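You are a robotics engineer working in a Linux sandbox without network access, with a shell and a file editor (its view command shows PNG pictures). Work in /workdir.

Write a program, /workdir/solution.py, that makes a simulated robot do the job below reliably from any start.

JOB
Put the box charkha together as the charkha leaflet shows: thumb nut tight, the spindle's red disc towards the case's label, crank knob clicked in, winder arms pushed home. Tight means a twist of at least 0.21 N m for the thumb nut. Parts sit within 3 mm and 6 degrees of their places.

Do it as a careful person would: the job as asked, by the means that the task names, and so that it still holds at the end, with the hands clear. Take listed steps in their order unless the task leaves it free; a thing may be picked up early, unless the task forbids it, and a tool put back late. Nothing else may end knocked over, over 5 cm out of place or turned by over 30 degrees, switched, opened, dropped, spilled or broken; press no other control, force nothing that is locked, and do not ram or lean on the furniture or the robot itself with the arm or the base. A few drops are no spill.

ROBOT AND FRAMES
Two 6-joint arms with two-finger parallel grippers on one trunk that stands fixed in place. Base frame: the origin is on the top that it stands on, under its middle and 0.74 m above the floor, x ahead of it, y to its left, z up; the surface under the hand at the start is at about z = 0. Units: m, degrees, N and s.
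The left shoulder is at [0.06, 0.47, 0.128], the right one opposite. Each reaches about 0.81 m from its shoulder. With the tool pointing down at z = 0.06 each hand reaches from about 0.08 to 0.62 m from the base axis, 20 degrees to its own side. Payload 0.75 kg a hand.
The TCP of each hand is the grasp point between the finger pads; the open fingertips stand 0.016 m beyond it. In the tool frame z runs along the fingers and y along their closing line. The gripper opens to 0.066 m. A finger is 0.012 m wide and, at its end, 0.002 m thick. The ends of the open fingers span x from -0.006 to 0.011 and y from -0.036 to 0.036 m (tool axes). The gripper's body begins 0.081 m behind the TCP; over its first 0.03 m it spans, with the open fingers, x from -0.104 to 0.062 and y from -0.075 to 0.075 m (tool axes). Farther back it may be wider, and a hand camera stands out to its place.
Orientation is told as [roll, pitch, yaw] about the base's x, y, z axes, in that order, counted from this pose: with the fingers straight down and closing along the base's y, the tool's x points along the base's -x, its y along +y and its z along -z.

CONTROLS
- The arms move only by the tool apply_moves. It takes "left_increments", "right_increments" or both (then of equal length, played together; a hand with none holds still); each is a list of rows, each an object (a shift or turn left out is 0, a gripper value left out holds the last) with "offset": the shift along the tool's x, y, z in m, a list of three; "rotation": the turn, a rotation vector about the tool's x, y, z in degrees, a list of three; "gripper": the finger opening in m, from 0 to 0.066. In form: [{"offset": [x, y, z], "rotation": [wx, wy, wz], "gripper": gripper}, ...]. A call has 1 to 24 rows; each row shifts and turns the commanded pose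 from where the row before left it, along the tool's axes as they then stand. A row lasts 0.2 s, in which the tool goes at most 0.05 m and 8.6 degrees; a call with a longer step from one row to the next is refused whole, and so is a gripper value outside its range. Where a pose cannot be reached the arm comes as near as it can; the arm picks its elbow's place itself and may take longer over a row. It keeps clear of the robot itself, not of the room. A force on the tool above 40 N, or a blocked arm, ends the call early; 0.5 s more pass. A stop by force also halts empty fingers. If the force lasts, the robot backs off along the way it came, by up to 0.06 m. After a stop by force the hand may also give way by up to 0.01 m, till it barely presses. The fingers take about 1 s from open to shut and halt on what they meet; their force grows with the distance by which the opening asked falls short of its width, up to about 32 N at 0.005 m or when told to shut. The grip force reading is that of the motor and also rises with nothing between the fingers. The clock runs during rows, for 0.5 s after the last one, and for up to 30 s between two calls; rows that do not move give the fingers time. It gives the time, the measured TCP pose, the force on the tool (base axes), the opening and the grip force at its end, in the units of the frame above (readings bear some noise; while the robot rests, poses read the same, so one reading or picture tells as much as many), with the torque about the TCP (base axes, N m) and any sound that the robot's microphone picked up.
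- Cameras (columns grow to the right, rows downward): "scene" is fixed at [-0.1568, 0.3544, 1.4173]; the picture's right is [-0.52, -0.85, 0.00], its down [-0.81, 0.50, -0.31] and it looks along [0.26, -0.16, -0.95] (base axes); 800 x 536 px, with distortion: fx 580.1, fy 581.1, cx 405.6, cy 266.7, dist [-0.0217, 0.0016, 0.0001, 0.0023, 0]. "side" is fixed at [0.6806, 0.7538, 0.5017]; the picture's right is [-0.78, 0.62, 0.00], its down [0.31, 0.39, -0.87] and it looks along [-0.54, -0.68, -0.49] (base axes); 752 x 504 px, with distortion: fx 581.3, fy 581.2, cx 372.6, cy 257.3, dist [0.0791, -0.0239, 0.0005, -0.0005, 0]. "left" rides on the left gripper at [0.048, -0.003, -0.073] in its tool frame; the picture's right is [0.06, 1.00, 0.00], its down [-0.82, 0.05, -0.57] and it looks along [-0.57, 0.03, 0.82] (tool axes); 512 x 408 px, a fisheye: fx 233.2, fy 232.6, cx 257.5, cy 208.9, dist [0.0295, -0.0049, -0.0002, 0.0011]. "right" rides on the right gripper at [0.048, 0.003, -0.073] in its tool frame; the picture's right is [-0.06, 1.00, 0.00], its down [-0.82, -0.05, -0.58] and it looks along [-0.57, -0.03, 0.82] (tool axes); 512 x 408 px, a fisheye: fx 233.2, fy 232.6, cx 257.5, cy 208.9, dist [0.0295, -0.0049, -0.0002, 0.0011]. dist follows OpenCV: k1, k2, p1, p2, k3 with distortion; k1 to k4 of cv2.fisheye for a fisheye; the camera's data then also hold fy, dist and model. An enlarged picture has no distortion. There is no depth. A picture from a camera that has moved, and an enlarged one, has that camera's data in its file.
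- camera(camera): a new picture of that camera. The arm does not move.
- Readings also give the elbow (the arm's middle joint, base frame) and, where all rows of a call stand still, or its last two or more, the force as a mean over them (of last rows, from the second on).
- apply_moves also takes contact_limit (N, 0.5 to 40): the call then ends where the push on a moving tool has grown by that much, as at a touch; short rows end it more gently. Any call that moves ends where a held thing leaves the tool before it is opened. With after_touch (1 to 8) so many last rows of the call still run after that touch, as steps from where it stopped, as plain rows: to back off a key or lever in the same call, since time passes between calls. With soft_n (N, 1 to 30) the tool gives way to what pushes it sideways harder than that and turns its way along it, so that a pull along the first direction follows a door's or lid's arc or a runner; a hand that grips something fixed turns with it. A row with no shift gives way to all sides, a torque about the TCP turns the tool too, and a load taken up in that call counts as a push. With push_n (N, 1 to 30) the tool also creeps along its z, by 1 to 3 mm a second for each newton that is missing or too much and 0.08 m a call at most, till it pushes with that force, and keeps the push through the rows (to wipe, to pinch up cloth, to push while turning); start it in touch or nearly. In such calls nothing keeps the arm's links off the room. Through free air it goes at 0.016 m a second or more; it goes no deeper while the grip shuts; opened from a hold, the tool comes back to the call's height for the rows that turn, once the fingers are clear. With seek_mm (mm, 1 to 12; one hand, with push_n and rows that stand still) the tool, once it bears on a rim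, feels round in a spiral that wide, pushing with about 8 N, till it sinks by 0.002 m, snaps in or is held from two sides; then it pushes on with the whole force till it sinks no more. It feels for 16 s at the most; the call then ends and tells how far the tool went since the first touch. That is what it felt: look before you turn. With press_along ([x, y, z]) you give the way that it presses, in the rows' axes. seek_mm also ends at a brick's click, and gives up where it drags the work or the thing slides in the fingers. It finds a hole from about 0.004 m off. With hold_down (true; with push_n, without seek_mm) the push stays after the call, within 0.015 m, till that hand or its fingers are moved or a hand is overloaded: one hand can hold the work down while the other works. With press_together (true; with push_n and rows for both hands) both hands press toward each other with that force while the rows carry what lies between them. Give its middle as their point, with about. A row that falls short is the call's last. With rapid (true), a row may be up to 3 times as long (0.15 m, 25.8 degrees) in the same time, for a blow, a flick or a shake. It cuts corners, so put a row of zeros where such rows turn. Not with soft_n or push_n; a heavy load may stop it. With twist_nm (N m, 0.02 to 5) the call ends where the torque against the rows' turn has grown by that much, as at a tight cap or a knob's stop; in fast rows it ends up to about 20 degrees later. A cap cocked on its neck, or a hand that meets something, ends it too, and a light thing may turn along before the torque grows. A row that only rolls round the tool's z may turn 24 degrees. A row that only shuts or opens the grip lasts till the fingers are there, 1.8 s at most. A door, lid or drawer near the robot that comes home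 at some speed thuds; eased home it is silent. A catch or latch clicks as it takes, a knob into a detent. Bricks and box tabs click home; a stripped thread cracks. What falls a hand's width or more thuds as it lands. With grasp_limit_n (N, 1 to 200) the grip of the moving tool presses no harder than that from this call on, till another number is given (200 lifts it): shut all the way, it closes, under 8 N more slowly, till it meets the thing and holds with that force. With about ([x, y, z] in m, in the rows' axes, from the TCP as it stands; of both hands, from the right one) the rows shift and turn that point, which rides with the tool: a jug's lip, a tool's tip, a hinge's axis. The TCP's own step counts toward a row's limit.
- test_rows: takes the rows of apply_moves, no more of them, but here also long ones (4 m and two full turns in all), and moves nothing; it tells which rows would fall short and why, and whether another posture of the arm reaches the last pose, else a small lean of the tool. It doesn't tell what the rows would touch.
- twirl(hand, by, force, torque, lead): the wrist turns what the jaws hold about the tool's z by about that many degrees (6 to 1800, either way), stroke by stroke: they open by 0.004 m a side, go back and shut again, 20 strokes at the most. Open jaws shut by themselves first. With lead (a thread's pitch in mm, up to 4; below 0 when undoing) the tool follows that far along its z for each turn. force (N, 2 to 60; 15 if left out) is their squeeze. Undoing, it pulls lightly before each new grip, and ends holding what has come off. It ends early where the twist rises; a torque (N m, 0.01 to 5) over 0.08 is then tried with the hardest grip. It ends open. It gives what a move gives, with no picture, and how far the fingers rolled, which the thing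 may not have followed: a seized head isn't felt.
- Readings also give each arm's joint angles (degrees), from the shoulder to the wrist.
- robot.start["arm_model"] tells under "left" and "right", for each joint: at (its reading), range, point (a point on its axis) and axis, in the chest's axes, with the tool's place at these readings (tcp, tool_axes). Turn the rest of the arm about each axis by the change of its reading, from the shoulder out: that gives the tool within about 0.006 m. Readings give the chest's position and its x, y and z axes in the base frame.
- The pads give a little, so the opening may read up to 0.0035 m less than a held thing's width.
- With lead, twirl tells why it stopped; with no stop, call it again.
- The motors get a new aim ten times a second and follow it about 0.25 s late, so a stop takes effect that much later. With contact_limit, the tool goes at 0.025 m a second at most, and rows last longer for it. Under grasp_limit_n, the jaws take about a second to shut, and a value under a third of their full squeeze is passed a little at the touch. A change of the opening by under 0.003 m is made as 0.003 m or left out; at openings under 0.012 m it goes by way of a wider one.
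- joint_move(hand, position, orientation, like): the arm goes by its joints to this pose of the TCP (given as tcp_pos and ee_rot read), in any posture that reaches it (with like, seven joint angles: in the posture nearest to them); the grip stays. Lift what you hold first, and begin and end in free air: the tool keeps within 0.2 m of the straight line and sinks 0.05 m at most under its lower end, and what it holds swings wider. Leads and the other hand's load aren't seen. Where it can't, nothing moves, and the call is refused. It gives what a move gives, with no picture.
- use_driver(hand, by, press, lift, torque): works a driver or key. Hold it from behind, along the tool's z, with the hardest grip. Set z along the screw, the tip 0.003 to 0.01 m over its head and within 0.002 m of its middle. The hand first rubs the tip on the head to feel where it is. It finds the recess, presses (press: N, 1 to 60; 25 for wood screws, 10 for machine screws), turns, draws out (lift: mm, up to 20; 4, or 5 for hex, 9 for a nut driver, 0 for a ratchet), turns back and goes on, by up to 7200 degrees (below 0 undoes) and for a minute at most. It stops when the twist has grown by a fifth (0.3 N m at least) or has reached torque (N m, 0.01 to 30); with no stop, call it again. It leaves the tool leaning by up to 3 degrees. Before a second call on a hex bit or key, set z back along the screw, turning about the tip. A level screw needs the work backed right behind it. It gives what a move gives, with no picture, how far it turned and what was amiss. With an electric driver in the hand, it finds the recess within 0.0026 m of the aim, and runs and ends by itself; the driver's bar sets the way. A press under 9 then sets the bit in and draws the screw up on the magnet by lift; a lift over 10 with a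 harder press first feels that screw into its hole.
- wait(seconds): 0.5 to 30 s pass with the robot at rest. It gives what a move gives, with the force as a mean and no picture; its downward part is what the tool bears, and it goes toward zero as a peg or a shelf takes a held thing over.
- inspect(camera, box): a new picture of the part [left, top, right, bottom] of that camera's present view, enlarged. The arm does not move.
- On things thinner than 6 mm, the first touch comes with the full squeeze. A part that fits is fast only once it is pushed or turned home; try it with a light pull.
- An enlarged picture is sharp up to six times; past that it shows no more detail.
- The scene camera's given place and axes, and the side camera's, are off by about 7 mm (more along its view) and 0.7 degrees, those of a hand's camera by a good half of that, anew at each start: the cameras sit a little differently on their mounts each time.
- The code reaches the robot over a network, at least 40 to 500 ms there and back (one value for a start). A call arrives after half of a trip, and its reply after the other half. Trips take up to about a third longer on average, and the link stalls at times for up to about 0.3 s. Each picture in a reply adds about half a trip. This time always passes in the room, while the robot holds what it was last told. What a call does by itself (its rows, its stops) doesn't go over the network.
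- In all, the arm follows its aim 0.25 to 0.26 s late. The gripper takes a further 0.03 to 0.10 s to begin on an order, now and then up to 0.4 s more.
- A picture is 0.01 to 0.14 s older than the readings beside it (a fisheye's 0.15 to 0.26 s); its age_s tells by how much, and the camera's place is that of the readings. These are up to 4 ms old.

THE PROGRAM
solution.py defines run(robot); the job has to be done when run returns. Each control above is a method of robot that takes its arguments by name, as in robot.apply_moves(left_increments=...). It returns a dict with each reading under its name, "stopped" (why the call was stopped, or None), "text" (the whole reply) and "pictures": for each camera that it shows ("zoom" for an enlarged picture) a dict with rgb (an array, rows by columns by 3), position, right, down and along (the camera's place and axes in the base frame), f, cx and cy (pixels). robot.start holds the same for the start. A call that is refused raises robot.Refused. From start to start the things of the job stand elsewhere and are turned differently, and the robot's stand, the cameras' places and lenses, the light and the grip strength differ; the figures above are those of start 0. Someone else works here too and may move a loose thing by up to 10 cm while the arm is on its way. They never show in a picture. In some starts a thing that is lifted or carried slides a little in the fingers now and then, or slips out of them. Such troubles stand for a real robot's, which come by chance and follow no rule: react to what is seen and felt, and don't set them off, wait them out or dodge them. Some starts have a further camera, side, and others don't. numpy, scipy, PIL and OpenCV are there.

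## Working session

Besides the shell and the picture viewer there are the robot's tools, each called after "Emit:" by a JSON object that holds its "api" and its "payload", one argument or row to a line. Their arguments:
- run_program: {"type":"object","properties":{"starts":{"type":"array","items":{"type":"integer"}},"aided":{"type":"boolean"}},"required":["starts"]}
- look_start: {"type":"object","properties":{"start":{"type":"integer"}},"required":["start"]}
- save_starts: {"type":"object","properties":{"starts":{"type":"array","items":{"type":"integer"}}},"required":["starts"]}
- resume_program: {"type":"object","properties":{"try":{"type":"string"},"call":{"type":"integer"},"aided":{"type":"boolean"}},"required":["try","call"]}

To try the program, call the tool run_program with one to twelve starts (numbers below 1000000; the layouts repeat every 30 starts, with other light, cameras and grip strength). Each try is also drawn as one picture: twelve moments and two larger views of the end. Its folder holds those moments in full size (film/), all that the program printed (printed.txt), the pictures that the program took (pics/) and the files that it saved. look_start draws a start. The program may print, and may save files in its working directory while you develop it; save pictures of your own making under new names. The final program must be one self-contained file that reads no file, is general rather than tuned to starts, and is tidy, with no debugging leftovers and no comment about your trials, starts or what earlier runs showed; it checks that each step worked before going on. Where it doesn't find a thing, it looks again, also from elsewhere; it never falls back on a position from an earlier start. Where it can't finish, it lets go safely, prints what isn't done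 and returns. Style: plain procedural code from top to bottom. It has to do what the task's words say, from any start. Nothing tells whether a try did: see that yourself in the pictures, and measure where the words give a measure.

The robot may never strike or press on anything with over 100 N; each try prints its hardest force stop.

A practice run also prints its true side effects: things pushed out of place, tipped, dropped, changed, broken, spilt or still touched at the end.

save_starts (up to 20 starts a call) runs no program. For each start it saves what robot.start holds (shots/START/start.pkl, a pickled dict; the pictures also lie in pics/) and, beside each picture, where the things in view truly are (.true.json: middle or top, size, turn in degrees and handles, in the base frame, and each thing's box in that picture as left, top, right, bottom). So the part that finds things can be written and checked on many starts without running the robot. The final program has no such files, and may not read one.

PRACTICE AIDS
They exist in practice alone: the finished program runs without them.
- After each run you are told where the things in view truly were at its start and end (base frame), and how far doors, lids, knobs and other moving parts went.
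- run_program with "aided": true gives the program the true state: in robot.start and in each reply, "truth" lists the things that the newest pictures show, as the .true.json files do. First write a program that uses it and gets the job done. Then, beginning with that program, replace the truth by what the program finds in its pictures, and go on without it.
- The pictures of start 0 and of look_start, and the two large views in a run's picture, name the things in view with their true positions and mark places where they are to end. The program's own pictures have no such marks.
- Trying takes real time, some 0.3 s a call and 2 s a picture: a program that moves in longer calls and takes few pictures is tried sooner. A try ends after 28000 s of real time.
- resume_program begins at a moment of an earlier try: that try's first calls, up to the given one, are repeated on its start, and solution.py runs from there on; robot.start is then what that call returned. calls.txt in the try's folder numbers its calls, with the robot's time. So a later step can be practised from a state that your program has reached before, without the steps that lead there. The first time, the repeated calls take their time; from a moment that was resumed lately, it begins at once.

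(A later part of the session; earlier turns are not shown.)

```bash
cd /workdir && cat src/i_* src/j_*
```

```text
# ---------------------------------------------------------------- finding things on the cloth

HIDDEN, BARE, PALE, OTHER = range(4)
CELL = 4 * MM
GRID = np.stack(np.meshgrid(np.arange(-0.16, 0.84, CELL), np.arange(-0.72, 0.8, CELL), 0, indexing="ij"), -1)[:, :, 0]


def shades(view):
    """Brightness, warmth and greenness of each pixel."""
    g = np.log(cv2.GaussianBlur(view["rgb"], (0, 0), 0.7).astype(np.float32) + 8)
    return np.stack([g.mean(2), g[..., 0] - g[..., 2], g[..., 1] - (g[..., 0] + g[..., 2]) / 2], 2)


def learn_cloth(arm, views):
    """The cloth is the bluest large surface that the camera sees past the fingers."""
    seen = np.vstack([shades(v)[:170:4, 100:412:4].reshape(-1, 3) for v in views])
    arm["cloth"] = np.median(seen[seen[:, 1] < np.percentile(seen[:, 1], 15) + 0.1], 0)


def grown(mask, by):
    return cv2.dilate(mask.astype(np.uint8), cv2.getStructuringElement(cv2.MORPH_ELLIPSE, (2 * by + 1,) * 2)) > 0


def covered_by(scene, view):
    """The pixels of a fisheye picture that these solids cover."""
    rays = arms[view["arm"]]["rays"][::2, ::2]
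    depth = cast(scene, view["pose"][:3, 3], rays.reshape(-1, 3) @ view["pose"][:3, :3].T)[0]
    return (depth < 9).reshape(rays.shape[:2]).repeat(2, 0).repeat(2, 1)


def surfaces(view):
    """What each pixel shows: bare cloth, something pale, something else, or nothing that can be told."""
    if "surfaces" not in view:
        shade = shades(view) - arms[view["arm"]]["cloth"]
        bright, warm, green = shade.transpose(2, 0, 1)
        like = (np.abs(warm) < 0.08) & (np.abs(green) < 0.05) & (np.abs(bright) < 0.5)
        bright -= np.median(bright[like]) if like.sum() > 3000 else 0
        out = np.where((bright > 0.2) & (warm < 0.45), PALE, OTHER).astype(np.uint8)
        out[(bright < -0.4) & (warm < 0.46)] = HIDDEN
        out[(warm + 0.3 * np.maximum(bright, 0) < 0.21) & (bright < 0.36) & (bright > -1.1) & (np.abs(green) < 0.07)] = BARE
        view["blind"] = grown(covered_by(view["hiders"], view), 5)
        view["blind"] |= ~in_picture(view, np.indices(out.shape)[::-1].transpose(1, 2, 0), 2)
        view["surfaces"], view["shade"] = np.where(view["blind"], HIDDEN, out).astype(np.uint8), shade
    return view["surfaces"]


def table_votes(views):
    """For each kind of surface and each cell of the table, in how many views it is seen there."""
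    votes = np.zeros((4, *GRID.shape[:2]), np.float32)
    for view in views:
        u = pixels(view, apply(inv(view["pose"]), GRID)).astype(np.float32)
        seen = cv2.remap(surfaces(view), u[..., 0], u[..., 1], cv2.INTER_NEAREST)
        away = norm(GRID - view["pose"][:3, 3], axis=2) / view["pose"][2, 3]
        votes += (seen == np.arange(4)[:, None, None]) * np.clip(3 - 1.4 * away, 0, 1)
    return votes


def guess_case(views):
    """Where a patch of the case's size and wood lies in a border of cloth."""
    votes = table_votes(views)
    wood = (votes[OTHER] - votes[BARE] - votes[PALE]) / (votes[1:].sum(0) + 0.5)
    cloth = votes[BARE] / (votes[1:].sum(0) + 0.5)
    offsets = np.indices((131, 131)).transpose(1, 2, 0) * CELL - 65 * CELL
    best = (-9, None)
    for yaw in np.arange(0, np.pi, 5 * DEG):
        beyond = (np.abs(offsets @ rot_z(yaw)[:2, :2]) - (0.19, 0.08)).max(2)
        inside, border = np.float32(beyond < 0), np.float32((beyond > 0.01) & (beyond < 0.035))
        score = cv2.filter2D(wood, -1, inside / inside.sum()) + cv2.filter2D(cloth, -1, border / border.sum())
        best = max(best, (score.max(), upright(GRID.reshape(-1, 3)[score.argmax()], yaw)), key=lambda b: b[0])
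    return best[1] if best[0] > 0.9 else None


def map_strangers(views):
    """Points on what stands on the table besides the known things: low clutter, and leaflets that slope up."""
    votes = table_votes(views)
    seen = votes[1:].sum(0)
    known = np.zeros(seen.shape, bool)
    for thing in things:
        if thing["kind"] != "strangers":
            cells = np.round((apply(thing["pose"], skin_of(thing["kind"])) - GRID[0, 0]) / CELL).astype(int)
            known[tuple(np.clip(cells[:, :2], 0, np.array(known.shape) - 1).T)] = True
    taken = (votes[BARE] < 0.15 * seen + 0.3) & ~grown(known, 3)
    taken = grown(~grown(~taken, 1), 1)
    ahead = np.r_[np.zeros(24), np.ones(25)][:, None] / 25
    paper = cv2.filter2D(np.float32(votes[PALE] >= 0.4 * seen), -1, ahead) > 0.3
    foot = (cv2.filter2D(np.float32(taken), -1, ahead) > 0.95) & paper & (GRID[..., 0] > 0.4)
    rise = 1.4 * CELL * np.cumsum(np.maximum.accumulate(foot, 0), 0)
    height = np.maximum(np.minimum(rise, 0.28), taken * np.where(seen > 0.3, 0.022, 0.06))
    height = cv2.dilate(height, np.ones((2, 2)))[::2, ::2]
    base = cv2.erode(height, np.ones((3, 3)))
    return np.vstack([(GRID[::2, ::2] + (height - drop)[..., None] * UP)[height - drop > base * (drop > 0)]
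                      for drop in np.arange(0, 0.28, 0.012)])


def solids(*but):
    return [(MODELS[t["kind"]], t["pose"]) for t in things
            if t["kind"] in MODELS and not in_hand(t) and not any(t is b for b in but)]


def loose(kind, M, shifts, turns):
    """The spread of a part that may be shifted along the base's axes and turned about them at its middle."""
    R = M[:3, :3].T
    return np.block([[R * shifts, np.cross(middle_of(kind), R.T).T * turns], [0 * R, R * turns]])


def blobs_in(view):
    """The patches of a picture that are not cloth and no known thing, each with the pixels round it."""
    kinds = surfaces(view)
    known = grown(covered_by(solids(), view), 3)
    count, labels, boxes, _ = cv2.connectedComponentsWithStats(np.uint8((kinds >= PALE) & ~known))
    rays, found = arms[view["arm"]]["rays"], []
    for k in range(1, count):
        x, y, w, h, area = boxes[k]
        pad = max(w, h) // 2 + 3
        step = 1 + (max(w, h) + 2 * pad) // 60
        part = np.s_[max(0, y - pad):y + h + pad, max(0, x - pad):x + w + pad]
        mask, cut = labels[part] == k, (view["blind"] | known)[part]
        rim = grown(mask, 1) & ~mask
        told = (~cut & (kinds[part] != HIDDEN))[::step, ::step]
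        blob = {"view": view, "rays": rays[part][::step, ::step][told] @ view["pose"][:3, :3].T,
                "mask": mask[::step, ::step][told], "cut": cut[rim].mean(), "shade": np.median(view["shade"][part][mask], 0)}
        if 45 < area < 30000 and blob["cut"] < 0.5 and blob["mask"].sum() > 20:
            blob["middle"] = unit(blob["rays"][blob["mask"]].mean(0))
            if blob["middle"][2] < -0.55:
                found.append(blob)
    return found


def match_shape(blob, kind, stance, floor):
    """The pose, in one stance, whose silhouette is most like the blob, and how much they overlap."""
    eye, rays, mask = blob["view"]["pose"][:3, 3], blob["rays"], blob["mask"]
    height = floor + apply(stance, middle_of(kind))[2]

    def on_plane(ray):
        return (eye + ray * (height - eye[2]) / ray[2]) * (1, 1, 0)

    best = (0, None)
    for yaw in np.arange(1 if kind in ROUND and abs(stance[2, 2]) > 0.999 else 24) * 15 * DEG:
        M = upright(on_plane(blob["middle"]) + floor * UP, yaw) @ stance
        hit = cast([(MODELS[kind], M)], eye, rays)[0] < 9
        if not 0.35 < hit.sum() / mask.sum() < 2:
            break
        M = shift(*on_plane(blob["middle"]) - on_plane(rays[hit].mean(0))) @ M
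        hit = cast([(MODELS[kind], M)], eye, rays)[0] < 9
        best = max(best, ((hit & mask).sum() / (hit | mask).sum(), M), key=lambda b: b[0])
    return best


def colour_fits(kind, shade):
    bright, warm, green = shade
    if kind == "crank knob":
        return green < -0.17
    if kind == "thumb nut":
        return warm < 0.55 and bright > -0.1
    if kind == "winder hub":
        return green < -0.03 and bright < 0.15
    return green > -0.03 if kind in ("spindle holder", "winder arm", "small wheel", "large wheel", "brass bush") else True


def best_views(views, kind, M, count=3):
    """The views in which a part at M is nearest and least hidden."""
    ranked = []
    for view in views:
        u = pixels(view, apply(inv(view["pose"]) @ M, skin_of(kind)[::9]))
        inside = in_picture(view, u)
        surfaces(view)
        share = (~view["blind"][tuple(u[inside].astype(int).T[::-1])]).sum() / len(u)
        if share > 0.6:
            ranked.append((norm(view["pose"][:3, 3] - M[:3, 3]) / share ** 2, len(ranked), view))
    return [view for _, _, view in sorted(ranked)[:count]]


def confirm(kind, M, views):
    """Fit a guess to the edges in the best views. Returns the mean score and pose."""
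    others = solids()
    for turn in (8 * DEG, 2 * DEG):
        spread = loose(kind, M, np.array([2.5, 2.5, 0.3]) * MM, np.array([0.002, 0.002, turn]))
        fits = [fit(MODELS[kind], M, [view], spread, others) for view in best_views(views, kind, M)]
        if not fits:
            return 0, M
        scores = np.array([f[1] for f in fits])
        M = M @ twist(np.average([untwist(inv(M) @ f[0]) for f in fits], 0, scores ** 4 + 1e-9))
    return scores.mean(), M


def find_parts(views, kinds, any_stance=False):
    """All that looks like one of these kinds and is not known yet, as (score, kind, pose), the best first."""
    blobs = sorted((b for v in views for b in blobs_in(v)), key=lambda b: b["middle"][2] + 2 * b["cut"])
    found = []
    for blob in blobs:
        eye = blob["view"]["pose"][:3, 3]
        sure = [(MODELS[kind], M) for score, kind, M in found if score > 0.66]
        if (cast(sure, eye, blob["rays"][blob["mask"]])[0] < 9).mean() > 0.3:
            continue
        guesses = [(*match_shape(blob, kind, stance, 0), kind) for kind in kinds if colour_fits(kind, blob["shade"])
                   for stance in stances(kind)[:None if any_stance else 1]]
        guesses = sorted((g for g in guesses if g[0] > 0.52), key=lambda g: -g[0])[:3]
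        for overlap, M, kind in guesses:
            flips = (0,) if kind in ROUND and abs(M[2, 2]) > 0.999 else (0, np.pi)
            score, M = max((confirm(kind, about(apply(M, middle_of(kind)), rot_z(a)) @ M, views) for a in flips),
                           key=lambda f: f[0])
            found.append((score * min(1, overlap + 0.2), kind, M))
    found.sort(key=lambda f: -f[0])
    centres = [apply(M, middle_of(kind)) for _, kind, M in found]
    return [f for k, f in enumerate(found) if f[0] > SURE and all(norm(c - centres[k]) > 0.02 for c in centres[:k])]
# ---------------------------------------------------------------- the first look round

KIT = {"spindle holder": 1, "thumb nut": 1, "spindle": 1, "brass bush": 2, "small wheel": 1, "large wheel": 1,
       "crank knob": 1, "winder hub": 1, "winder arm": 4, "spindle rest": 1, "knob block": 1}


def missing_kinds():
    return [kind for kind, count in KIT.items() if len(of_kind(kind)) < count]


def adopt(found, least):
    """Take the best finds for the parts of the kit that are not known yet."""
    for score, kind, M in found:
        if score > least and kind in missing_kinds():
            note("found", kind, score, M[:3, 3], tilt_of(M) / DEG)  #DBG
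            add_thing(kind, M)
            strangers = the("strangers")
            apart = cKDTree(apply(M, skin_of(kind))[:, :2]).query(strangers["points"][:, :2])[0]
            strangers["points"] = strangers["points"][(apart > 25 * MM) | (strangers["points"][:, 2] > 0.07)]


def recognise(views, least, any_stance=False):
    """Add the missing parts that these views show. The spindle may lie on its rest either way round."""
    adopt(find_parts(views, missing_kinds(), any_stance), least)
    for M in [rest["pose"] for rest in of_kind("spindle rest") if not of_kind("spindle")]:
        score, M = max((confirm("spindle", M @ pose(rot_z(a)) @ ON_REST, views) for a in (0, np.pi)), key=lambda f: f[0])
        adopt([(score, "spindle", M)], SURE)


def look_at_fingers(arm):
    """Calibrate the camera's mount against whatever lies below, moving on if the fingers do not stand out."""
    for x, y in ((0.22, 0.25), (0.3, 0.15), (0.3, 0.35)):
        travel(arm, pose(DOWN, (x, y * np.sign(arm["shoulder"][1]), 0.2)))
        views = []
        for g in (20, OPEN):
            set_fingers(arm, g)
            tips = np.array([(0, s * (g / 2 + 12), z) for s in (1, -1) for z in (-10, 16)]) * MM
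            views += [take_picture(arm), take_picture(arm, apply(tool_pose(arm), tips))]
        if fit_mount(arm, views) > 0.5:
            return
    raise Trouble("the %s camera does not show the fingers clearly" % arm["name"])


def sweep(arm, spots, distance, yaws=(0,)):
    views = [look_at(arm, np.array([x, y, 0]), distance, yaws=yaws) for x, y in spots]
    return [view for view in views if view]


def calibrate(case, views, doubts):
    for doubt in doubts:
        for arm in arms.values():
            arm["sightings"] = []
        for view in views:
            sight_case(aimed(view), case, doubt)
        calibrate_both(case)
    for view in views:
        aimed(view)


def survey():
    """Look the table over with both hands: find the case, calibrate by it, then find the parts."""
    things.clear()
    add_thing("mast", np.eye(4))
    for arm in arms.values():
        add_thing("arm base", shift(*arm["shoulder"][:2], 0))
    strangers = add_thing("strangers", np.eye(4), points=map_strangers([]))
    views, across = [], (0.04, 0.2, 0.36, 0.52)
    for arm, (out, back) in ((arms["right"], (-0.3, -0.08)), (arms["left"], (0.4, 0.16))):
        look_at_fingers(arm)
        seen = sweep(arm, [(x, out) for x in across] + [(x, back) for x in across[::-1]], 0.33)
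        learn_cloth(arm, seen)
        views += seen
    M = guess_case(views)
    if M is None:
        views += sweep(arms["left"], [(x, y) for y in (0.28, 0.04) for x in (0.15, 0.35)], 0.36)
        M = guess_case(views)
    if M is None:
        raise Trouble("the case is not to be seen")
    case = add_thing("case", M)
    calibrate(case, views, (5, 1.5))
    for arm in (arms["left"], arms["right"]):
        spot = case["pose"][:2, 3] + (0, 0.07 * np.sign(arm["shoulder"][1]))
        for yaw in (-90, 90):
            views += sweep(arm, [spot], 0.25, (yaw, 0.7 * yaw))
    calibrate(case, views, (2,))
    case["pose"] = max((case["pose"], case["pose"] @ upright((0, 0, 0), np.pi)), key=lambda M: sum(
        fit(case_fittings(), M, [view], about_camera(view, M, MM, 0.2 * DEG), [(bulk(MODELS["case"]), M)])[1]
        for view in best_views(views, "case", M, 8)))
    calibrate(case, views, (0.8,))
    note("case", case["pose"][:2, 3], heading(case["pose"][:, 0]) / DEG, *[np.r_[a["errors"][:6] / DEG, a["errors"][6:] / MM] for a in arms.values()])  #DBG
    for least in (0.68, 0.56):
        recognise(views, least)
    strangers["points"] = map_strangers(views)
    return views




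def look_down(spot, distance, **more):
    """A picture of a spot from above, by whichever hand gets there, in a list."""
    for arm in nearest_arms(spot):
        arm["opening"] = OPEN
        view = look_at(arm, spot, distance, **more)
        if view:
            return [view]
    return []


def find_case_again():
    case = the("case")
    views = [view for y in (-0.1, 0.1) for view in look_down(case["pose"][:3, 3] + (0, y, 0), 0.34)]
    guess = guess_case(views)
    starts = [case["pose"]] if guess is None else [case["pose"], guess, guess @ upright((0, 0, 0), np.pi)]
    fits = [fit(MODELS["case"], M, views, loose("case", M, np.array([6, 6, 1]) * MM, np.array([0.1, 0.1, 2]) * DEG))
            for M in starts if M[:3, 0] @ case["pose"][:3, 0] > 0]
    M, score, _ = max(fits, key=lambda f: f[1])
    note("case again", [f[1] for f in fits], M[:3, 3] - case["pose"][:3, 3])  #DBG
    if score < SURE - 0.1:
        raise Trouble("the case is not to be seen")
    relocate(case, M)
    case["doubted"] = False


def hunt(kind):
    """Look for a missing part: where it was last, then round there, then over the whole table."""
    hint = last_seen.get(kind, the("case")["pose"][:3, 3]) * (1, 1, 0)
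    rounds = [[hint + (0, y, 0) for y in (-0.04, 0.04)], hint + circle(110, 0, n=4) * MM]
    rounds += [[np.array([x, y, 0]) for x in (0.06, 0.22, 0.38, 0.54)] for y in sorted(
        (-0.42, -0.24, -0.06, 0.12, 0.3, 0.48, 0.62), key=lambda y: abs(y - hint[1]))]
    views = []
    for rest in of_kind("spindle rest") if kind == "spindle" else ():
        forget(rest)
    for spots in rounds:
        views = views[-4:] + [view for spot in spots for view in look_down(spot, 0.26)]
        recognise(views, 0.6, any_stance=True)
        if kind not in missing_kinds():
            return
    raise Trouble("the %s is not to be found" % kind)
```

```bash
cd /workdir && cat src/k_* src/l_*
```

```text
# ---------------------------------------------------------------- choosing grasps

ACROSS, ALONG, ENDS = (0, 1, 0), (1, 0, 0), (0, 0, 1)
# Where a part may be pinched: the point, the closing line, the width, and whether it can be fitted held so.
GRIPS = {
    "spindle holder": [((20, 0, 7), ACROSS, 58, True), ((-8, 0, 7), ACROSS, 58, False),
                       ((NOTCH_X, 25, 27), ALONG, 22, False), ((NOTCH_X, -25, 27), ALONG, 22, False)],
    "thumb nut": [((0, 0, 12), ACROSS, 27.7, True)],
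    "spindle": [((0, 0, 8), ACROSS, 13.5, True)],
    "brass bush": [((0, 0, 7), ACROSS, 18, True)],
    "small wheel": [((0, 0, 34), ACROSS, 30.4, True)],
    "large wheel": [((0, 0, 22), ACROSS, 30.6, True)],
    "crank knob": [((0, 0, 30), ACROSS, 17.8, True), ((0, 0, 20.5), ENDS, 41, False)],
    "winder hub": [((0, 0, 28), ACROSS, 50, True)],
    "winder arm": [((14, 0, 7), ACROSS, 12.2, True), ((-25, 0, 7), ACROSS, 12.2, False),
                   *[((37, 0, 23), (np.cos(a), np.sin(a), 0), 8, False) for a in np.arange(6) * np.pi / 6]],
}
REGRASP_COST = 1.2
EYE = np.array([48, 0, -73]) * MM


def opening_for(width):
    return min(OPEN, round(width + 13))


@lru_cache(None)
def holds(kind):
    """The ways to hold a part: each grip from all sides and at several depths, as the part's pose in the tool."""
    found, pad_x = [], 0 if kind == "thumb nut" else 2
    for point, line, width, fits in GRIPS[kind]:
        for angle in np.arange(48 if line != ENDS else 1) * 7.5 * DEG:
            z = rot(np.multiply(line, angle)) @ (-UP if line != ENDS else ALONG)
            for y in (np.array(line, float), -np.array(line, float))[:1 if kind in ROUND and line != ENDS else 2]:
                R = np.c_[np.cross(y, z), y, z]
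                for depth in (8, 5.5, 3.5, 1.5):
                    tool = pose(R, (point - R @ (pad_x, 0, 16 - depth)) * MM)
                    if gap_to(gripper(opening_for(width)), tool, skin_of(kind), 5 * MM) > 1.4 * MM:
                        hides_pin = kind == "crank knob" and unit(apply(tool, EYE))[2] > np.cos(35 * DEG)
                        found.append({"grip": inv(tool), "width": width,
                                      "cost": 0.06 * (8 - depth) + (1.5 * hides_pin if fits else 0.3),
                                      "fits": fits and (kind != "thumb nut" or angle == 0)})
    return found


def spins(kind):
    count = 24 if kind in ROUND else 4 if kind == "winder hub" else 1
    return [upright((0, 0, 0), k * 2 * np.pi / count) for k in range(count)]


def squared(kind, M):
    """The pose of a round part that lies on its side, rolled so that its y is level."""
    if kind not in ROUND or abs(M[2, 2]) > 0.9:
        return M
    return M @ upright((0, 0, 0), np.arctan2(M[2, 1], M[2, 0]))


def strain(q, M):
    """How awkward a pose of the tool is: leaning, stretched or near a joint's end."""
    near_end = np.clip(3 - np.minimum(q - LOWEST, HIGHEST - q) / LEEWAY, 0, 3)
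    return (np.arccos(min(1, -M[2, 2])) / (42 * DEG)) ** 2 + 0.12 * (near_end ** 2).sum() + 0.02 * abs(q[5])


def robot_allows(arm, M, width):
    """Near the robot's own base and mast, ask it whether it would let the tool get there."""
    if norm(M[:2, 3] - arm["shoulder"][:2]) > 0.2 and norm(M[:2, 3]) > 0.14:
        return True
    way = [*np.linspace(arm["command"], aim(arm, shift(0.1, 0, 0.12) @ M), 7), aim(arm, shift(0, 0, 0.06) @ M), aim(arm, M)]
    poses = [links(arm, q)[2] for q in way]
    rows = [{"offset": s[:3].tolist(), "rotation": np.degrees(s[3:]).tolist(), "gripper": opening_for(width) * MM}
            for s in (untwist(inv(A) @ B) for A, B in zip(poses, poses[1:]))]
    return "%d (" % len(rows) not in arm["robot"].test_rows(**{arm["name"] + "_increments": rows})["text"]


def spot(M, out=UP, stroke=0.0):
    """A pose at which a part is taken or let go, and the way along which it is freed from there."""
    return {"pose": M, "out": out, "stroke": stroke}


def seat(base, R, p, stroke, way=UP, tip=(0, 0, 0), **more):
    """A spot given in mm in the frame of the thing that takes the part; tip is where the part meets it first."""
    return on_base({"base": base, "local": pose(R, np.multiply(p, MM)), "way": np.array(way, float),
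                    "stroke": stroke * MM, "tip": np.multiply(tip, MM), **more})


def on_base(s):
    """The seat, where its base is now believed to be."""
    M = s["base"]["pose"]
    return dict(s, pose=M @ s["local"], out=M[:3, :3] @ s["way"])


def site(thing, spots, least=3 * MM):
    """Spots for a part, in all the turns that look the same, with what stands round them."""
    kind, points = thing["kind"], obstacles(thing)
    near = np.any([(np.abs(points - s["pose"][:3, 3]) < 0.33).all(1) for s in spots], 0)
    options = [dict(s, pose=squared(kind, s["pose"]) @ S, spin=rotvec(S)[2], foot=lowest(MODELS[kind], s["pose"]))
               for s in spots for S in spins(kind)]
    return {"options": options, "points": points[near], "least": least, "known": {}}


def best_reach(arm, hold, place):
    """The easiest clear way to have that hold on the part at that site: (cost, the tool's pose, the spot)."""
    key = arm["name"], hold["grip"].tobytes()
    if key not in place["known"]:
        options, g, least = [], opening_for(hold["width"]), place["least"]
        tool, spare = inv(hold["grip"]), 1 if least > 2 * MM else 0.6
        for s in place["options"]:
            M = s["pose"] @ tool
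            if M[2, 2] < -0.25 and abs(M[2, 1]) < 0.15 and in_range(aim(arm, M), spare):
                free = shift(*s["out"] * (s["stroke"] + 15 * MM)) @ M
                q = aim(arm, free)
                if in_range(q, 0.8 * spare) and in_range(aim(arm, shift(0, 0, 25 * MM) @ free), 0.5 * spare):
                    options.append((strain(q, M) + s.get("keep_turn", 0) * abs(s["spin"]), len(options), M, q, s))
        best = (np.inf, None, None)
        for cost, _, M, q, s in sorted(options):
            if cost < best[0] and lowest(gripper(g), M) > s["foot"] + min(0.9 * MM, least):
                gap = arm_gap(arm, aim(arm, M), g, place["points"])
                gap = min(gap, arm_gap(arm, q, g, place["points"])) if gap > least else gap
                cost += 0.6 * max(0, 1 - gap / (7 * MM)) ** 2
                if gap > least and cost < best[0]:
                    best = (cost, M, s)
        place["known"][key] = best
    return place["known"][key]


def reachable(options, place):
    """Those of the (cost, arm, hold) that can be had at a site, with its cost added, the best first."""
    found = [(cost + best_reach(arm, hold, place)[0], arm, hold) for cost, arm, hold in options]
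    return sorted((f for f in found if f[0] < np.inf), key=lambda f: f[0])


def cheapest(options, place, limit=np.inf):
    """The first of these alone, if it costs less than the limit."""
    best = (limit, None, None)
    for cost, arm, hold in options:
        if cost < best[0]:
            best = min(best, (cost + best_reach(arm, hold, place)[0], arm, hold), key=lambda b: b[0])
    return best


def free_places(thing):
    """Places on the cloth or in the case where a part can be set down, each with the room round it."""
    case, kind = the("case")["pose"], thing["kind"]
    radius = norm((skin_of(kind) - middle_of(kind))[:, :2 + (kind in ("spindle", "crank knob"))], axis=1).max()
    points = obstacles(thing)
    inside = (np.abs(apply(inv(case), points)[:, :2]) < (0.182, 0.072)).all(1) & (points[:, 2] < (FLOOR + 1) * MM)
    places = [np.array([x, y, 0]) for x in np.arange(0.14, 0.5, 0.02) for y in np.arange(-0.3, 0.42, 0.02)]
    places = [p for p in places if (np.abs(apply(inv(case), p)[:2]) > (0.19, 0.08)).any()]
    places += [apply(case, np.array([x, y, FLOOR]) * MM) for x in range(-70, 180, 15) for y in range(-45, 46, 15)]
    room = cKDTree(points[~inside][:, :2]).query(np.array(places)[:, :2])[0] - radius
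    return [(p, r) for p, r in zip(places, room) if r > 12 * MM]


def stopovers(thing, first, second):
    """A few places, well apart, where one arm can set a part down for the other or for itself."""
    def awkward(place):
        p, room = place
        return (max(abs(norm(p - arm["shoulder"]) - 0.4) for arm in (first, second)) + 2 * max(0, 0.04 - room)
                + max(0, 0.22 - p[0]) + 0.1 * norm(p - thing["pose"][:3, 3]) + 2 * p[2])

    chosen = []
    for p, _ in sorted(free_places(thing), key=awkward):
        if len(chosen) < 6 and all(norm(p - c) > 0.05 for c in chosen):
            chosen.append(p)
    return chosen


def rests(kind, places, stance):
    """Spots at these places for a part in one stance, turned every way."""
    turns = 1 if kind in ROUND and abs(stance[2, 2]) > 0.999 else 12
    return [spot(upright(p, k * 30 * DEG) @ stance) for p in places for k in range(turns)]


def like_usual(kind, M):
    """How near a part at M is to its usual stance, from -1 to 1."""
    return M[2, :3] @ stances(kind)[0][2, :3]


def ways_to_take(thing, every):
    """The holds that can be had on a part where it is, and its site; with less room to spare if need be."""
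    s = on_base(thing["seat"]) if "seat" in thing else spot(None)
    for least in (3 * MM, 0, -4 * MM):
        here = site(thing, [spot(thing["pose"], s["out"], s["stroke"])], least)
        usable = sorted(((cost + 2 * thing["failed"].count(id(hold)), arm, hold)
                         for cost, arm, hold in reachable(every, here)), key=lambda u: u[0])[:150]
        usable = [u for u in usable if robot_allows(u[1], best_reach(*u[1:], here)[1], u[2]["width"])]
        if usable:
            return usable, here
    raise Trouble("no hand can take the %s" % thing["kind"])


def plan_carry(thing, seats):
    """How to take a part for one of its seats: (arm, hold, tool pose, a spot to take it anew from or None)."""
    kind, goal = thing["kind"], site(thing, seats)
    every = [(hold["cost"], arm, hold) for hold in holds(kind) for arm in arms.values()]
    finishing = reachable([e for e in every if e[2]["fits"]], goal)
    if not finishing:
        goal = site(thing, seats, 0)
        finishing = reachable([e for e in every if e[2]["fits"]], goal)
    if not finishing:
        raise Trouble("no hand can get the %s to its seat" % kind)
    usable, here = ways_to_take(thing, every)
    best = (*cheapest([u for u in usable if u[2]["fits"]], goal), None)
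    floor = usable[0][0] + finishing[0][0] + REGRASP_COST
    pairs = [(a, b) for a in arms.values() for b in arms.values()
             if any(u[1] is a for u in usable) and any(f[1] is b for f in finishing)]
    places = [(rank, tuple(p)) for pair in pairs if best[0] > floor for rank, p in enumerate(stopovers(thing, *pair))]
    for rank, p in sorted(places):
        for rest_spot in rests(kind, [p], stances(kind)[0]):
            if best[0] > floor + 0.3 * rank:
                between = site(thing, [rest_spot])
                second = cheapest(finishing, between, best[0] - usable[0][0] - REGRASP_COST)
                first = second[1] and cheapest(usable, between, best[0] - second[0] - REGRASP_COST)
                if first and first[1]:
                    best = (first[0] + second[0] + REGRASP_COST, *first[1:], best_reach(*first[1:], between)[2])
    for stance in sorted(stances(kind), key=lambda stance: -like_usual(kind, stance)):
        if best[1] is None and like_usual(kind, stance) > like_usual(kind, thing["pose"]) - 0.1:
            between = site(thing, rests(kind, stopovers(thing, usable[0][1], usable[0][1]), stance))
            first = cheapest(usable, between)
            best = (*first, first[1] and best_reach(*first[1:], between)[2])
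    cost, arm, hold, stopover = best
    if arm is None:
        raise Trouble("no grasp gets the %s to its place" % kind)
    note("plan", kind, cost, arm["name"], "goal" if stopover is None else stopover["pose"][:3, 3], "width", hold["width"], "depth", hold["cost"], "least", here["least"] / MM, "tilt", tilt_of(best_reach(arm, hold, here)[1] @ pose(DOWN)) / DEG)  #DBG
    return arm, hold, best_reach(arm, hold, here)[1], stopover


# ---------------------------------------------------------------- taking and putting down

PINCH = np.array([2, 0, 10]) * MM


def above(M, height, way=UP):
    return shift(*way * height) @ M


def place_of(thing):
    """Where a part is, on the table or in a hand."""
    for arm in arms.values():
        if arm["held"] is thing:
            return tool_pose(arm) @ thing["grip"]
    return thing["pose"]


def close_up(arm, kind, M, margin=16):
    return take_picture(arm, apply(M, skin_of(kind)), margin)


def look_closely(arm, thing):
    """Measure anew where a part lies, and whether it lies end for end. It is forgotten if it is not there."""
    kind, M = thing["kind"], thing["pose"]
    rest(arm)
    view = close_up(arm, kind, M, 22)
    lean = 0.3 if any(M[2, :3] @ stance[2, :3] > 0.999 for stance in stances(kind)) or "seat" in thing else 2
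    fits = []
    for turn in (0,) if kind in ROUND and abs(M[2, 2]) > 0.9 else (0, np.pi):
        start = about(apply(M, middle_of(kind)), rot_z(turn)) @ M
        spread = loose(kind, start, np.array([3, 3, 1.5]) * MM, np.array([lean, lean, 3]) * DEG)
        seen, score, _ = fit(MODELS[kind], start, [view], spread, solids(thing))
        fits.append((score - 0.03 * turn, seen))
    score, seen = max(fits, key=lambda f: f[0])
    note("  look", kind, [round(f[0], 2) for f in fits], (seen - M)[:3, 3] / MM, M[:3, :3] @ rotvec(inv(M) @ seen) / DEG)  #DBG
    record("look", kind, M, seen, score, [view], spread)  #DBG
    if score < SURE:
        forget(thing)
        raise Trouble("the %s is not where it was" % kind)
    thing["pose"] = seen


def holding(arm, give=6):
    """Whether the fingers stand as far apart as the held part is wide, less what their pads may give."""
    width = arm["held"]["width"]
    return max(0.3 * width, width - give) < arm["width"] < width + 4


def check_hold(arm):
    if not holding(arm):
        raise Trouble("the %s is not held as it should be" % arm["held"]["kind"])


def measure_grip(arm, doubt, views=()):
    """Fit the held part in the pictures, to see how it sits in the fingers; it may have slid or swung there."""
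    thing = arm["held"]
    kind, tool, K = thing["kind"], tool_pose(arm), inv(thing["grip"])
    views = [*views, close_up(arm, kind, place_of(thing), 22)]
    R, shifts, turns = K[:3, :3], np.array([1.5, 0.6, 1.2]) * MM, np.array([0.6, 2.5, 1.2]) * DEG
    spread = np.block([[R * shifts, np.cross(apply(K, PINCH), R.T).T * turns], [0 * R, R * turns]])
    # Seen from above, a winder arm hardly shows a slight swing, so it is taken to have none at first.
    steady = (1, 1, 1, 1, 0.15 if kind == "winder arm" else 1, 1)
    seen, score, _ = fit(MODELS[kind], place_of(thing), views, doubt * spread * steady, solids())
    sag = tool[2, :3] * (-1, 0, -1)
    for swings in ((0, -9, 9), (-18, 18, -28, 28, -40, 40)):
        if score > thing.get("grip score", 0.75) - 0.07 and (doubt < 1 or len(swings) > 3):
            break
        for swing, slid in ((swing, slid) for swing in swings for slid in (0, 5 * MM)):
            start = tool @ shift(*sag * slid) @ about(PINCH, rot_y(swing * DEG)) @ thing["grip"]
            M, better, _ = fit(MODELS[kind], start, views, 1.5 * spread, solids())
            if better > score + 0.04:
                seen, score, _ = fit(MODELS[kind], M, views, 0.7 * spread, solids())
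    moved = inv(tool) @ seen @ K
    note("  grip", kind, score, (apply(moved, PINCH) - PINCH) / MM, rotvec(moved) / DEG, "w", arm["width"])  #DBG
    record("grip", kind, place_of(thing), seen, score, views, spread)  #DBG
    if score > SURE - 0.05:
        thing["grip"], thing["grip score"] = inv(tool) @ seen, score
    return score > SURE - 0.05


def rise(arm):
    M = tool_pose(arm)
    q = raised(arm, M, M[2, 3] + 35 * MM)
    if q is not None:
        follow(arm, spaced(arm, arm["q"], q, 6 * MM))
        renew_command(arm)


def let_go(arm):
    """Open the fingers and draw the hand straight up."""
    thing = arm["held"]
    thing["pose"] = place_of(thing)
    arm["held"] = None
    set_fingers(arm, opening_for(thing["width"]))
    rise(arm)


def come_down(arm, thing, M):
    """Bring the tool to the pose M on a part, measuring the part on the way. Returns what the tool misses it by."""
    planned = thing["pose"]
    travel(arm, above(M, 40 * MM))
    look_closely(arm, thing)
    if norm(rotvec(inv(planned) @ thing["pose"])) > 20 * DEG:
        raise Trouble("the %s is turned" % thing["kind"])
    M = thing["pose"] @ inv(planned) @ M
    settle(arm, above(M, 18 * MM), -UP, 1.2 * MM)
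    move(arm, M, 4 * MM, above(M, 18 * MM))
    return (inv(M) @ tool_pose(arm))[:3, 3]


def grasp(arm, thing, hold, M):
    thing["failed"].append(id(hold))
    if thing["kind"] != "large wheel":
        thing["pose"] = M @ hold["grip"]
    arm["opening"] = opening_for(hold["width"])
    off = come_down(arm, thing, M)
    note("  at grasp", off / MM)  #DBG
    if norm(off) > 5 * MM:
        raise Trouble("the fingers do not get down to the %s" % thing["kind"])
    set_fingers(arm, 0)
    thing.update(grip=shift(0, off[1], 0) @ inv(tool_pose(arm)) @ thing["pose"], width=hold["width"])
    thing.pop("grip score", None)
    arm["held"] = thing
    if not holding(arm):
        let_go(arm)
        raise Trouble("the fingers miss the %s" % thing["kind"])


def lift(arm):
    """Draw the held part off the table, or off the seat that it has begun to go on."""
    thing = arm["held"]
    s = on_base(thing["seat"]) if "seat" in thing else spot(thing["pose"])
    out_by = (place_of(thing) - s["pose"])[:3, 3] @ s["out"]
    move(arm, above(tool_pose(arm), max(0, s["stroke"] + 20 * MM - out_by), s["out"]), 8 * MM)
    thing.pop("seat", None)
    rest(arm)


def reach_with_load(arm, spots, least=-1 * MM):
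    """The tool's pose, and the spot, for putting down what the hand holds."""
    thing = arm["held"]
    _, M, s = best_reach(arm, thing, site(thing, spots, least))
    if M is None:
        raise Trouble("the %s sits badly in the fingers" % thing["kind"])
    return M, s


def set_down(arm, M, where):
    """Put the held part down at a spot, for which the tool's pose is M."""
    thing = arm["held"]
    travel(arm, above(M, 22 * MM))
    rest(arm)
    if arm["width"] < EMPTY:
        raise Trouble("the %s has slipped out" % thing["kind"])
    measure_grip(arm, 1)
    if norm(rotvec(inv(M) @ where["pose"] @ inv(thing["grip"]))) < 12 * DEG:
        M = where["pose"] @ inv(thing["grip"])
    model = MODELS[thing["kind"]]
    M = above(M, lowest(model, where["pose"]) - min(lowest(model, M @ thing["grip"]), lowest(gripper(OPEN), M)))
    settle(arm, above(M, 10 * MM), -UP, 2 * MM)
    move(arm, above(M, -3 * MM), 3 * MM, above(M, 10 * MM))
    note("  set down", (tool_pose(arm) - M)[:3, 3] / MM)  #DBG
    let_go(arm)
    thing["pose"] = shift(*(thing["pose"] - where["pose"])[:2, 3], 0) @ where["pose"]
    look_closely(arm, thing)


def put_aside(arm):
    """Set the held part down in a free place: in its usual stance if that can be done, else as it hangs."""
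    thing = arm["held"]
    kind, places, now = thing["kind"], stopovers(thing, arm, arm), place_of(thing)
    hanging = shift(*-now[:2, 3], -lowest(MODELS[kind], now)) @ now
    for stance in [*sorted(stances(kind), key=lambda stance: -like_usual(kind, stance)), hanging]:
        least = -20 * MM if stance is hanging else -3 * MM
        _, M, where = best_reach(arm, thing, site(thing, rests(kind, places, stance), least))
        if M is not None:
            return set_down(arm, M, where)
    raise Trouble("there is no place to put the %s down" % kind)


def clear_hands():
    """After a mishap, see to it that both hands are empty."""
    for arm in arms.values():
        thing = arm["held"]
        if thing:
            rest(arm)
            if arm["width"] < EMPTY:
                thing["pose"], arm["held"] = place_of(thing), None
                forget(thing)
            else:
                if "seat" in thing:
                    lift(arm)
                put_aside(arm)


def fetch(kind, seats):
    """Get a part of this kind into a hand that can fit it, setting it down on the way if need be."""
    for _ in range(5):
        thing = min((t for t in of_kind(kind) if not t["fitted"]),
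                    key=lambda t: ("seat" not in t, t["tries"], -round(t["pose"][2, 3], 2)))
        thing["tries"] += 1
        arm, hold, M, stopover = plan_carry(thing, seats)
        grasp(arm, thing, hold, M)
        lift(arm)
        check_hold(arm)
        measure_grip(arm, 1)
        thing.update(tries=0, failed=[])
        if stopover is None:
            return arm
        set_down(arm, *reach_with_load(arm, [stopover], -3 * MM))
    raise Trouble("the %s does not get into the right hand" % kind)
```

```bash
cd /workdir && cat src/m_*
```

```text
# ---------------------------------------------------------------- measuring a seat

def mouth_of(s):
    return apply(s["pose"], s["tip"]) + s["out"] * s["stroke"]


def in_sight(scene, eye, points):
    to = np.reshape(points, (-1, 3)) - eye
    return cast(scene, eye, unit(to))[0] > norm(to, axis=1) - 4 * MM


def find_hole(wheel, view):
    """Turn the large wheel's pose to the dark spot of its crank hole. Returns whether that is to be seen."""
    angles = np.arange(0, 360, 0.4) * DEG
    middles = np.c_[np.cos(angles), np.sin(angles), 0 * angles] * CRANK_X + UP * DISC_TOP
    points = apply(wheel["pose"], (middles[:, None] + np.vstack([circle(r, 0, n=12) for r in (2.1, 4.2)])) * MM)
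    u = pixels(view, apply(inv(view["pose"]), points))
    bright = read_at(cv2.GaussianBlur(toned(view)[..., 0], (0, 0), 1), u)
    seen = in_sight([*solids(), *view["hiders"]], view["pose"][:3, 3], points[:, 12::3]).reshape(-1, 4).all(1)
    contrast = (np.percentile(bright[:, 12:], 20, axis=1) - bright[:, :12].mean(1)) * (seen & in_picture(view, u).all(1))
    k = contrast.argmax()
    note("  hole", float(contrast[k]), angles[k] / DEG, seen.mean())  #DBG
    if contrast[k] < 0.7:
        return False
    near = np.arange(k - 8, k + 9)
    angle = np.average(near, weights=np.maximum(contrast[near % len(angles)] - 0.5 * contrast[k], 0)) * angles[1]
    relocate(wheel, wheel["pose"] @ pose(rot_z(angle)))
    return True


def measure_case(views, doubt):
    """Fit the case in the pictures. Returns whether they show it clearly."""
    case = the("case")
    M = case["pose"]
    for k in (doubt, doubt / 3) if doubt > 1 else (doubt,):
        spread = about_camera(views[0], M, 1.5 * MM * k, 0.3 * DEG * k)
        M, score, _ = fit(MODELS["case"], M, views, spread, solids(case))
    note("  case", score, (apply(M @ inv(case["pose"]), views[0]["tool"][:3, 3]) - views[0]["tool"][:3, 3]) / MM, rotvec(M @ inv(case["pose"])) / DEG)  #DBG
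    record("case", "case", case["pose"], M, score, views, spread)  #DBG
    if score > SURE:
        relocate(case, M)
    return score > SURE


def lose_sight(thing):
    the("case")["doubted"] = True
    raise Trouble("the %s is not seen clearly" % thing["kind"])


def fit_part(thing, start, views, shifts, turns):
    """Fit a part of the assembly in the pictures. Returns the score and the pose."""
    spread = loose(thing["kind"], start, np.multiply(shifts, MM), np.multiply(turns, DEG))
    M, score, _ = fit(MODELS[thing["kind"]], start, views, spread, solids(thing))
    note("  part", thing["kind"], score, (M - start)[:3, 3] / MM, rotvec(M @ inv(start)) / DEG)  #DBG
    record("part", thing["kind"], start, M, score, views, spread)  #DBG
    return score, M


def measure_base(arm, s, wide, doubt):
    """Where the thing that takes the part is, as this hand sees it just now."""
    base, mouth = s["base"], mouth_of(s)
    in_view = arm["held"] and in_sight(wide["hiders"], wide["pose"][:3, 3], mouth - 3 * MM * UP)[0]
    if base["kind"] == "case":
        if not measure_case([wide, take_picture(arm, mouth[None])] if in_view else [wide], doubt):
            lose_sight(base)
        return
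    shifts = np.array([0.7, 0.7, 0.5]) * (1 if measure_case([wide], doubt) else max(1, doubt))
    views = [wide, close_up(arm, base["kind"], base["pose"])]
    score, M = fit_part(base, base["pose"], views, shifts, (0.4, 0.4, 2 * doubt))
    for turn in (-12, 12, -25, 25, -38, 38) if base["kind"] == "winder hub" and score < SURE + 0.1 else ():
        other = fit_part(base, base["pose"] @ pose(rot_z(turn * DEG)), views, shifts, (0.4, 0.4, 5))
        score, M = other if other[0] > score + 0.05 else (score, M)
    if score < SURE - 0.1:
        lose_sight(base)
    relocate(base, M)
    if base["kind"] == "large wheel" and in_view:
        find_hole(base, take_picture(arm, mouth[None]))


def measure_both(arm, s, doubt):
    """Measure the held part and its seat in the same picture. Returns the tool's pose at the seat, and the seat."""
    thing = arm["held"]
    rest(arm)
    check_hold(arm)
    wide = take_picture(arm)
    if not measure_grip(arm, min(doubt, 1.5), [wide]):
        raise Trouble("the %s is not seen clearly in the fingers" % thing["kind"])
    wide["hiders"][1] = MODELS[thing["kind"]], place_of(thing)
    measure_base(arm, s, wide, doubt)
    s = on_base(s)
    return s["pose"] @ inv(thing["grip"]), s


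def spin_to(s, M):
    """A wheel or hub turns freely: take its turn from the part that sits in it at M."""
    base = s["base"]
    if base["kind"] in ("large wheel", "winder hub"):
        turn = heading(apply(inv(base["pose"]), M[:3, 3])) - heading(s["local"][:3, 3])
        relocate(base, base["pose"] @ pose(rot_z(turn)))


def measure_seated(arm, thing):
    """Look at a part on its seat from where the hand is. Returns how well it fits, and its twist off the seat."""
    rest(arm)
    wide, kind = take_picture(arm), thing["kind"]
    measure_base(arm, on_base(thing["seat"]), wide, 2)
    s = on_base(thing["seat"])
    views = [wide, close_up(arm, kind, s["pose"], 24)]
    shifts = (1.3 if kind == "crank knob" else 0.7) + 1.5 * np.abs(s["out"])
    score, M = fit_part(thing, s["pose"], views, shifts, (0.7, 0.7, 3 if kind == "winder hub" else 0.7))
    for short in np.arange(4 * MM, s["stroke"] + 4 * MM, 5 * MM) if score < SURE + 0.15 else ():
        other = fit_part(thing, above(s["pose"], short, s["out"]), views, shifts + 0.5, (2, 2, 3))
        score, M = other if other[0] > score + 0.05 else (score, M)
    if score > SURE:
        spin_to(s, M)
        thing["pose"] = M
    off = untwist(inv(on_base(s)["pose"]) @ M)
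    note("SEATED", kind, score, off[:3] / MM, off[3:] / DEG)  #DBG
    return score, off


def sits(thing, off):
    """Whether a part that lies by this twist off its seat is home."""
    way = thing["seat"]["local"][:3, :3].T @ thing["seat"]["way"]
    turned = off[3:5 if thing["kind"] in SPINNING else 6]
    return off[:3] @ way < 2.3 * MM and norm(off[:3]) < 4 * MM and norm(turned) < 4.5 * DEG


def check_seated(arm, thing):
    """Make sure that a part sits where it should, looking from other sides before giving it up."""
    kind, seen = thing["kind"], 0
    thing["fitted"] = False
    for look, lean in enumerate((None, (0.5, 0), (0, -0.5), (0, 0.5))):
        if look == 1 and not seen:
            find_case_again()
        middle = apply(on_base(thing["seat"])["pose"], middle_of(kind))
        for view in look_down(middle, 0.17, way=unit(np.r_[lean, -1])) if lean else ():
            arm = arms[view["arm"]]
        try:
            score, off = measure_seated(arm, thing)
        except Trouble:
            continue
        if score > SURE and sits(thing, off):
            thing["fitted"] = thing["fast"]
            return
        seen += score > SURE
        if seen == 2:
            break
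    if not seen:
        forget(thing)
    raise Trouble("the %s does not sit where it should" % kind)


# ---------------------------------------------------------------- fitting a part to its seat

def peek(arm, hover, s):
    """A pose beside hover from which the camera sees past the fingers and the held part to the seat's mouth."""
    thing, points = arm["held"], obstacles()
    marks = mouth_of(s) + np.vstack([circle(6, 0, n=6), circle(4, -6, n=3)]) * MM
    for distance in np.array([0, 15, 30, 45, 60, 80, 100]) * MM:
        for a in np.arange(12 if distance else 1) * 30 * DEG:
            way = np.array([np.cos(a), np.sin(a), 0])
            T = above(hover, distance, way)
            eye, hiders = T @ arm["mount"], [(seen_fingers(round(arm["width"])), T), (MODELS[thing["kind"]], T @ thing["grip"])]
            if in_picture(arm["lens"], pixels(arm["lens"], apply(inv(eye), marks)), 30).all() and in_sight(
                    hiders, eye[:3, 3], marks).all() and in_range(aim(arm, T), 0.5) and all(
                    arm_gap(arm, aim(arm, above(hover, d, way)), arm["width"], points, thing) > 10 * MM
                    for d in np.linspace(0, distance, 5)):
                return T
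    return hover


def line_up(arm, seats):
    """Bring the held part before its seat, in line with it. Returns the tool's pose at the seat, and the seat."""
    thing = arm["held"]
    for _ in range(4):
        planned, s = reach_with_load(arm, [on_base(s) for s in seats])
        s["local"] = inv(s["base"]["pose"]) @ s["pose"]
        hover = above(above(planned, s["stroke"] + 15 * MM, s["out"]), 18 * MM)
        travel(arm, peek(arm, hover, s))
        M = planned
        for doubt in (3, 0.5, 0.5, 0.5):
            before, (M, s) = M, measure_both(arm, s, doubt)
            change = (M - before)[:3, 3]
            note("  change", change / MM, rotvec(inv(before) @ M) / DEG)  #DBG
            if thing["kind"] == "thumb nut" and (-thing["grip"][2, 2] < np.cos(4 * DEG) or norm(thing["grip"][:2, 3]) > 2.5 * MM):
                raise Trouble("the thumb nut sits askew in the fingers")
            if norm(rotvec(inv(planned) @ M)) > 6 * DEG or norm((M - planned)[:3, 3]) > 12 * MM:
                break
            if doubt < 1 and norm(change - s["out"] * (change @ s["out"])) < 0.8 * MM:
                return M, s
            if doubt > 1:
                move(arm, M @ inv(planned) @ hover)
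                move(arm, above(M, s["stroke"] + 15 * MM, s["out"]))
            settle(arm, above(M, s["stroke"] + 5 * MM, s["out"]), -s["out"], 0.8 * MM)
    raise Trouble("the %s does not come into line with its seat" % thing["kind"])


def short_of(arm, M, s):
    return (tool_pose(arm) - M)[:3, 3] @ s["out"]


def slip_on(arm, seats):
    """Run the held part a little way onto a seat, aiming round about if it misses. Returns as line_up does."""
    thing = arm["held"]
    for ahead, aside in ((0, 0), (0, 0), (1.6, 0), (-1.6, 0), (0, 1.5), (0, -1.5), (3.2, 0), (-3.2, 0)):
        M, s = line_up(arm, seats)
        aim_off = (ahead * np.cross(M[:3, 1], s["out"]) + aside * M[:3, 1]) * MM
        thing.update(seat=s, fast=thing["kind"] not in ("thumb nut", "crank knob"))
        approach(arm, above(shift(*aim_off) @ M, s["stroke"] + 5 * MM, s["out"]), -s["out"], beyond=12 * MM)
        note("  slip on", (s["stroke"] - short_of(arm, M, s)) / MM, (tool_pose(arm) - M)[:3, 3] / MM, arm["force"])  #DBG
        if s["stroke"] - short_of(arm, M, s) > 3.5 * MM:
            return pose(M[:3, :3], tool_pose(arm)[:3, 3] - s["out"] * short_of(arm, M, s)), s
        lift(arm)
    raise Trouble("the %s does not go on" % thing["kind"])


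def slide_home(arm, M, s, extra=3 * MM):
    """Lead the part along its seat in stages, with a light push at the end, unless it sticks before."""
    goal = short_of(arm, M, s)
    while goal > -extra and short_of(arm, M, s) < goal + 5 * MM:
        goal = goal - 20 * MM if goal > 24 * MM else -extra
        move(arm, above(M, goal, s["out"]), 4 * MM, above(M, short_of(arm, M, s), s["out"]))
    note("  home", short_of(arm, M, s) / MM, (tool_pose(arm) - M)[:3, 3] / MM, arm["force"])  #DBG


def grip_anew(arm, back):
    set_fingers(arm, 36, slack=False)
    roll(arm, -back)
    set_fingers(arm, 0, slack=False)
    check_hold(arm)


def hover_at(arm, M):
    """Set the command so that the tool stays at M as the joints' friction lets go, whatever the wrist's roll."""
    q = np.r_[aim(arm, M)[:5], arm["command"][5]]
    play(arm, [q + droop(q)] * 2)


def twist_on(arm, enough, steps):
    """Turn the nut on in small steps till the twist is enough or it works out of the pads. Returns the twist."""
    twists, reached = [0.0], 0.0
    while len(twists) <= (steps if reached > 0.08 else 7) and reached < enough and holding(arm, 2.4):
        roll(arm, 4 * DEG)
        twists.append(arm["torque"][2] - np.median(arm["idle twists"]))
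        reached = max(reached, np.mean(twists[-2:]))
    note("  twists", np.array(twists), np.median(arm["idle twists"]), arm["width"])  #DBG
    return reached


def run_down(arm, M, s):
    """Run the nut down its thread with long strokes of the wrist, till it is snug."""
    nut, M, start = arm["held"], above(M, 2 * MM), tool_pose(arm)
    hover_at(arm, M)
    for _ in range(16):
        if roll(arm, 160 * DEG - arm["command"][5], 14 * DEG, twist_nm=0.15):
            check_hold(arm)
            hover_at(arm, M)
            if arm["q"][5] > 130 * DEG:
                grip_anew(arm, 150 * DEG)
            nut["snug"] = twist_on(arm, 0.11, 7) > 0.1
            if nut["snug"]:
                break
        else:
            arm["idle twists"].append(arm["torque"][2])
            relocate(s["base"], shift(*(tool_pose(arm) - start)[:2, 3], 0) @ s["base"]["pose"])
            start = tool_pose(arm)
            grip_anew(arm, 320 * DEG)
        note("    stroke", (tool_pose(arm) - M)[:3, 3] / MM, arm["idle twists"][-1], arm["width"])  #DBG


def tighten(arm, M, s):
    """Give the snug nut its last twist; if that falls short several times, the best is taken as it is."""
    nut = arm["held"]
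    twist = twist_on(arm, NUT_AIM, 16)
    nut.update(snug=twist > 0.08, twists=[*nut.get("twists", []), twist])
    nut["fast"] = twist > NUT_ENOUGH or nut["snug"] and len(nut["twists"]) >= 4


def swing_true(arm, s, period):
    """Turn a wheel or hub, by the part in the hand, to where the leaflet shows it."""
    base = s["base"]
    for _ in range(12):
        spin_to(s, place_of(arm["held"]))
        error = wrap(heading((inv(seats_for(base["kind"])[0]["pose"]) @ base["pose"])[:, 0]), period)
        note("  swing", error / DEG)  #DBG
        goal = about(base["pose"][:3, 3], rot_z(-np.clip(error, -12 * DEG, 12 * DEG))) @ tool_pose(arm)
        if abs(error) < 2.5 * DEG or not in_range(aim(arm, goal), 0.5):
            return
        move(arm, goal, 3 * MM)


def clicked():
    return any("snap" in sound or "click" in sound for sound in sounds)


def press_till_click(arm, knob, forces):
    for force in forces:
        if not clicked():
            play(arm, [arm["command"]] * 15, push_n=force, press_along=(-tool_pose(arm)[2, :3]).tolist())
            note("  pushed", force, arm["force"], tool_pose(arm)[:3, 3] / MM, sounds)  #DBG
    knob["fast"] = clicked()


def click_home(arm, M, s):
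    sounds.clear()
    slide_home(arm, M, s)
    press_till_click(arm, arm["held"], (11, 15, 18))
    if clicked():
        swing_true(arm, s, 2 * np.pi)


def push_home(arm, M, s):
    """Push a winder arm into its socket, further each time, till the picture shows it home."""
    for extra in (5, 8, 12):
        slide_home(arm, M, s, extra * MM)
        M, s = measure_both(arm, s, 0.7)
        note("  left", short_of(arm, M, s) / MM)  #DBG
        if short_of(arm, M, s) < 1.2 * MM:
            return swing_true(arm, s, np.pi / 2)


def reach_in_place(thing, options):
    """The arm, hold and tool pose for working on a part that has begun to go on its seat."""
    place = site(thing, [spot(thing["pose"])], 0)
    _, arm, hold = cheapest([(hold["cost"], arm, hold) for hold in options for arm in arms.values()], place)
    if arm is None:
        raise Trouble("no hand gets at the %s" % thing["kind"])
    return arm, hold, best_reach(arm, hold, place)[1]


def take_nut_anew(nut):
    """Take the nut on its stud: on the wrist's axis to run it down, once it is snug where the pads are widest."""
    deeper = shift(2.8 * MM, 0, -0.7 * MM) if nut.get("snug") else np.eye(4)
    arm, hold, M = reach_in_place(nut, [dict(hold, grip=deeper @ hold["grip"]) for hold in holds("thumb nut") if hold["fits"]])
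    grasp(arm, nut, hold, M)
    s = on_base(nut["seat"])
    return arm, above(tool_pose(arm), (s["pose"] - nut["pose"])[2, 3]), s


def finish_knob(knob):
    """Press the knob home from above with the shut fingers."""
    tips = pose(DOWN, np.array([3, 0, 41 + 16]) * MM)
    arm, _, M = reach_in_place(knob, [{"grip": inv(tips), "width": 0, "cost": 0}])
    arm["opening"] = 0
    come_down(arm, knob, M)
    sounds.clear()
    press_till_click(arm, knob, (16, 22, 28))
    rise(arm)
    return arm
```

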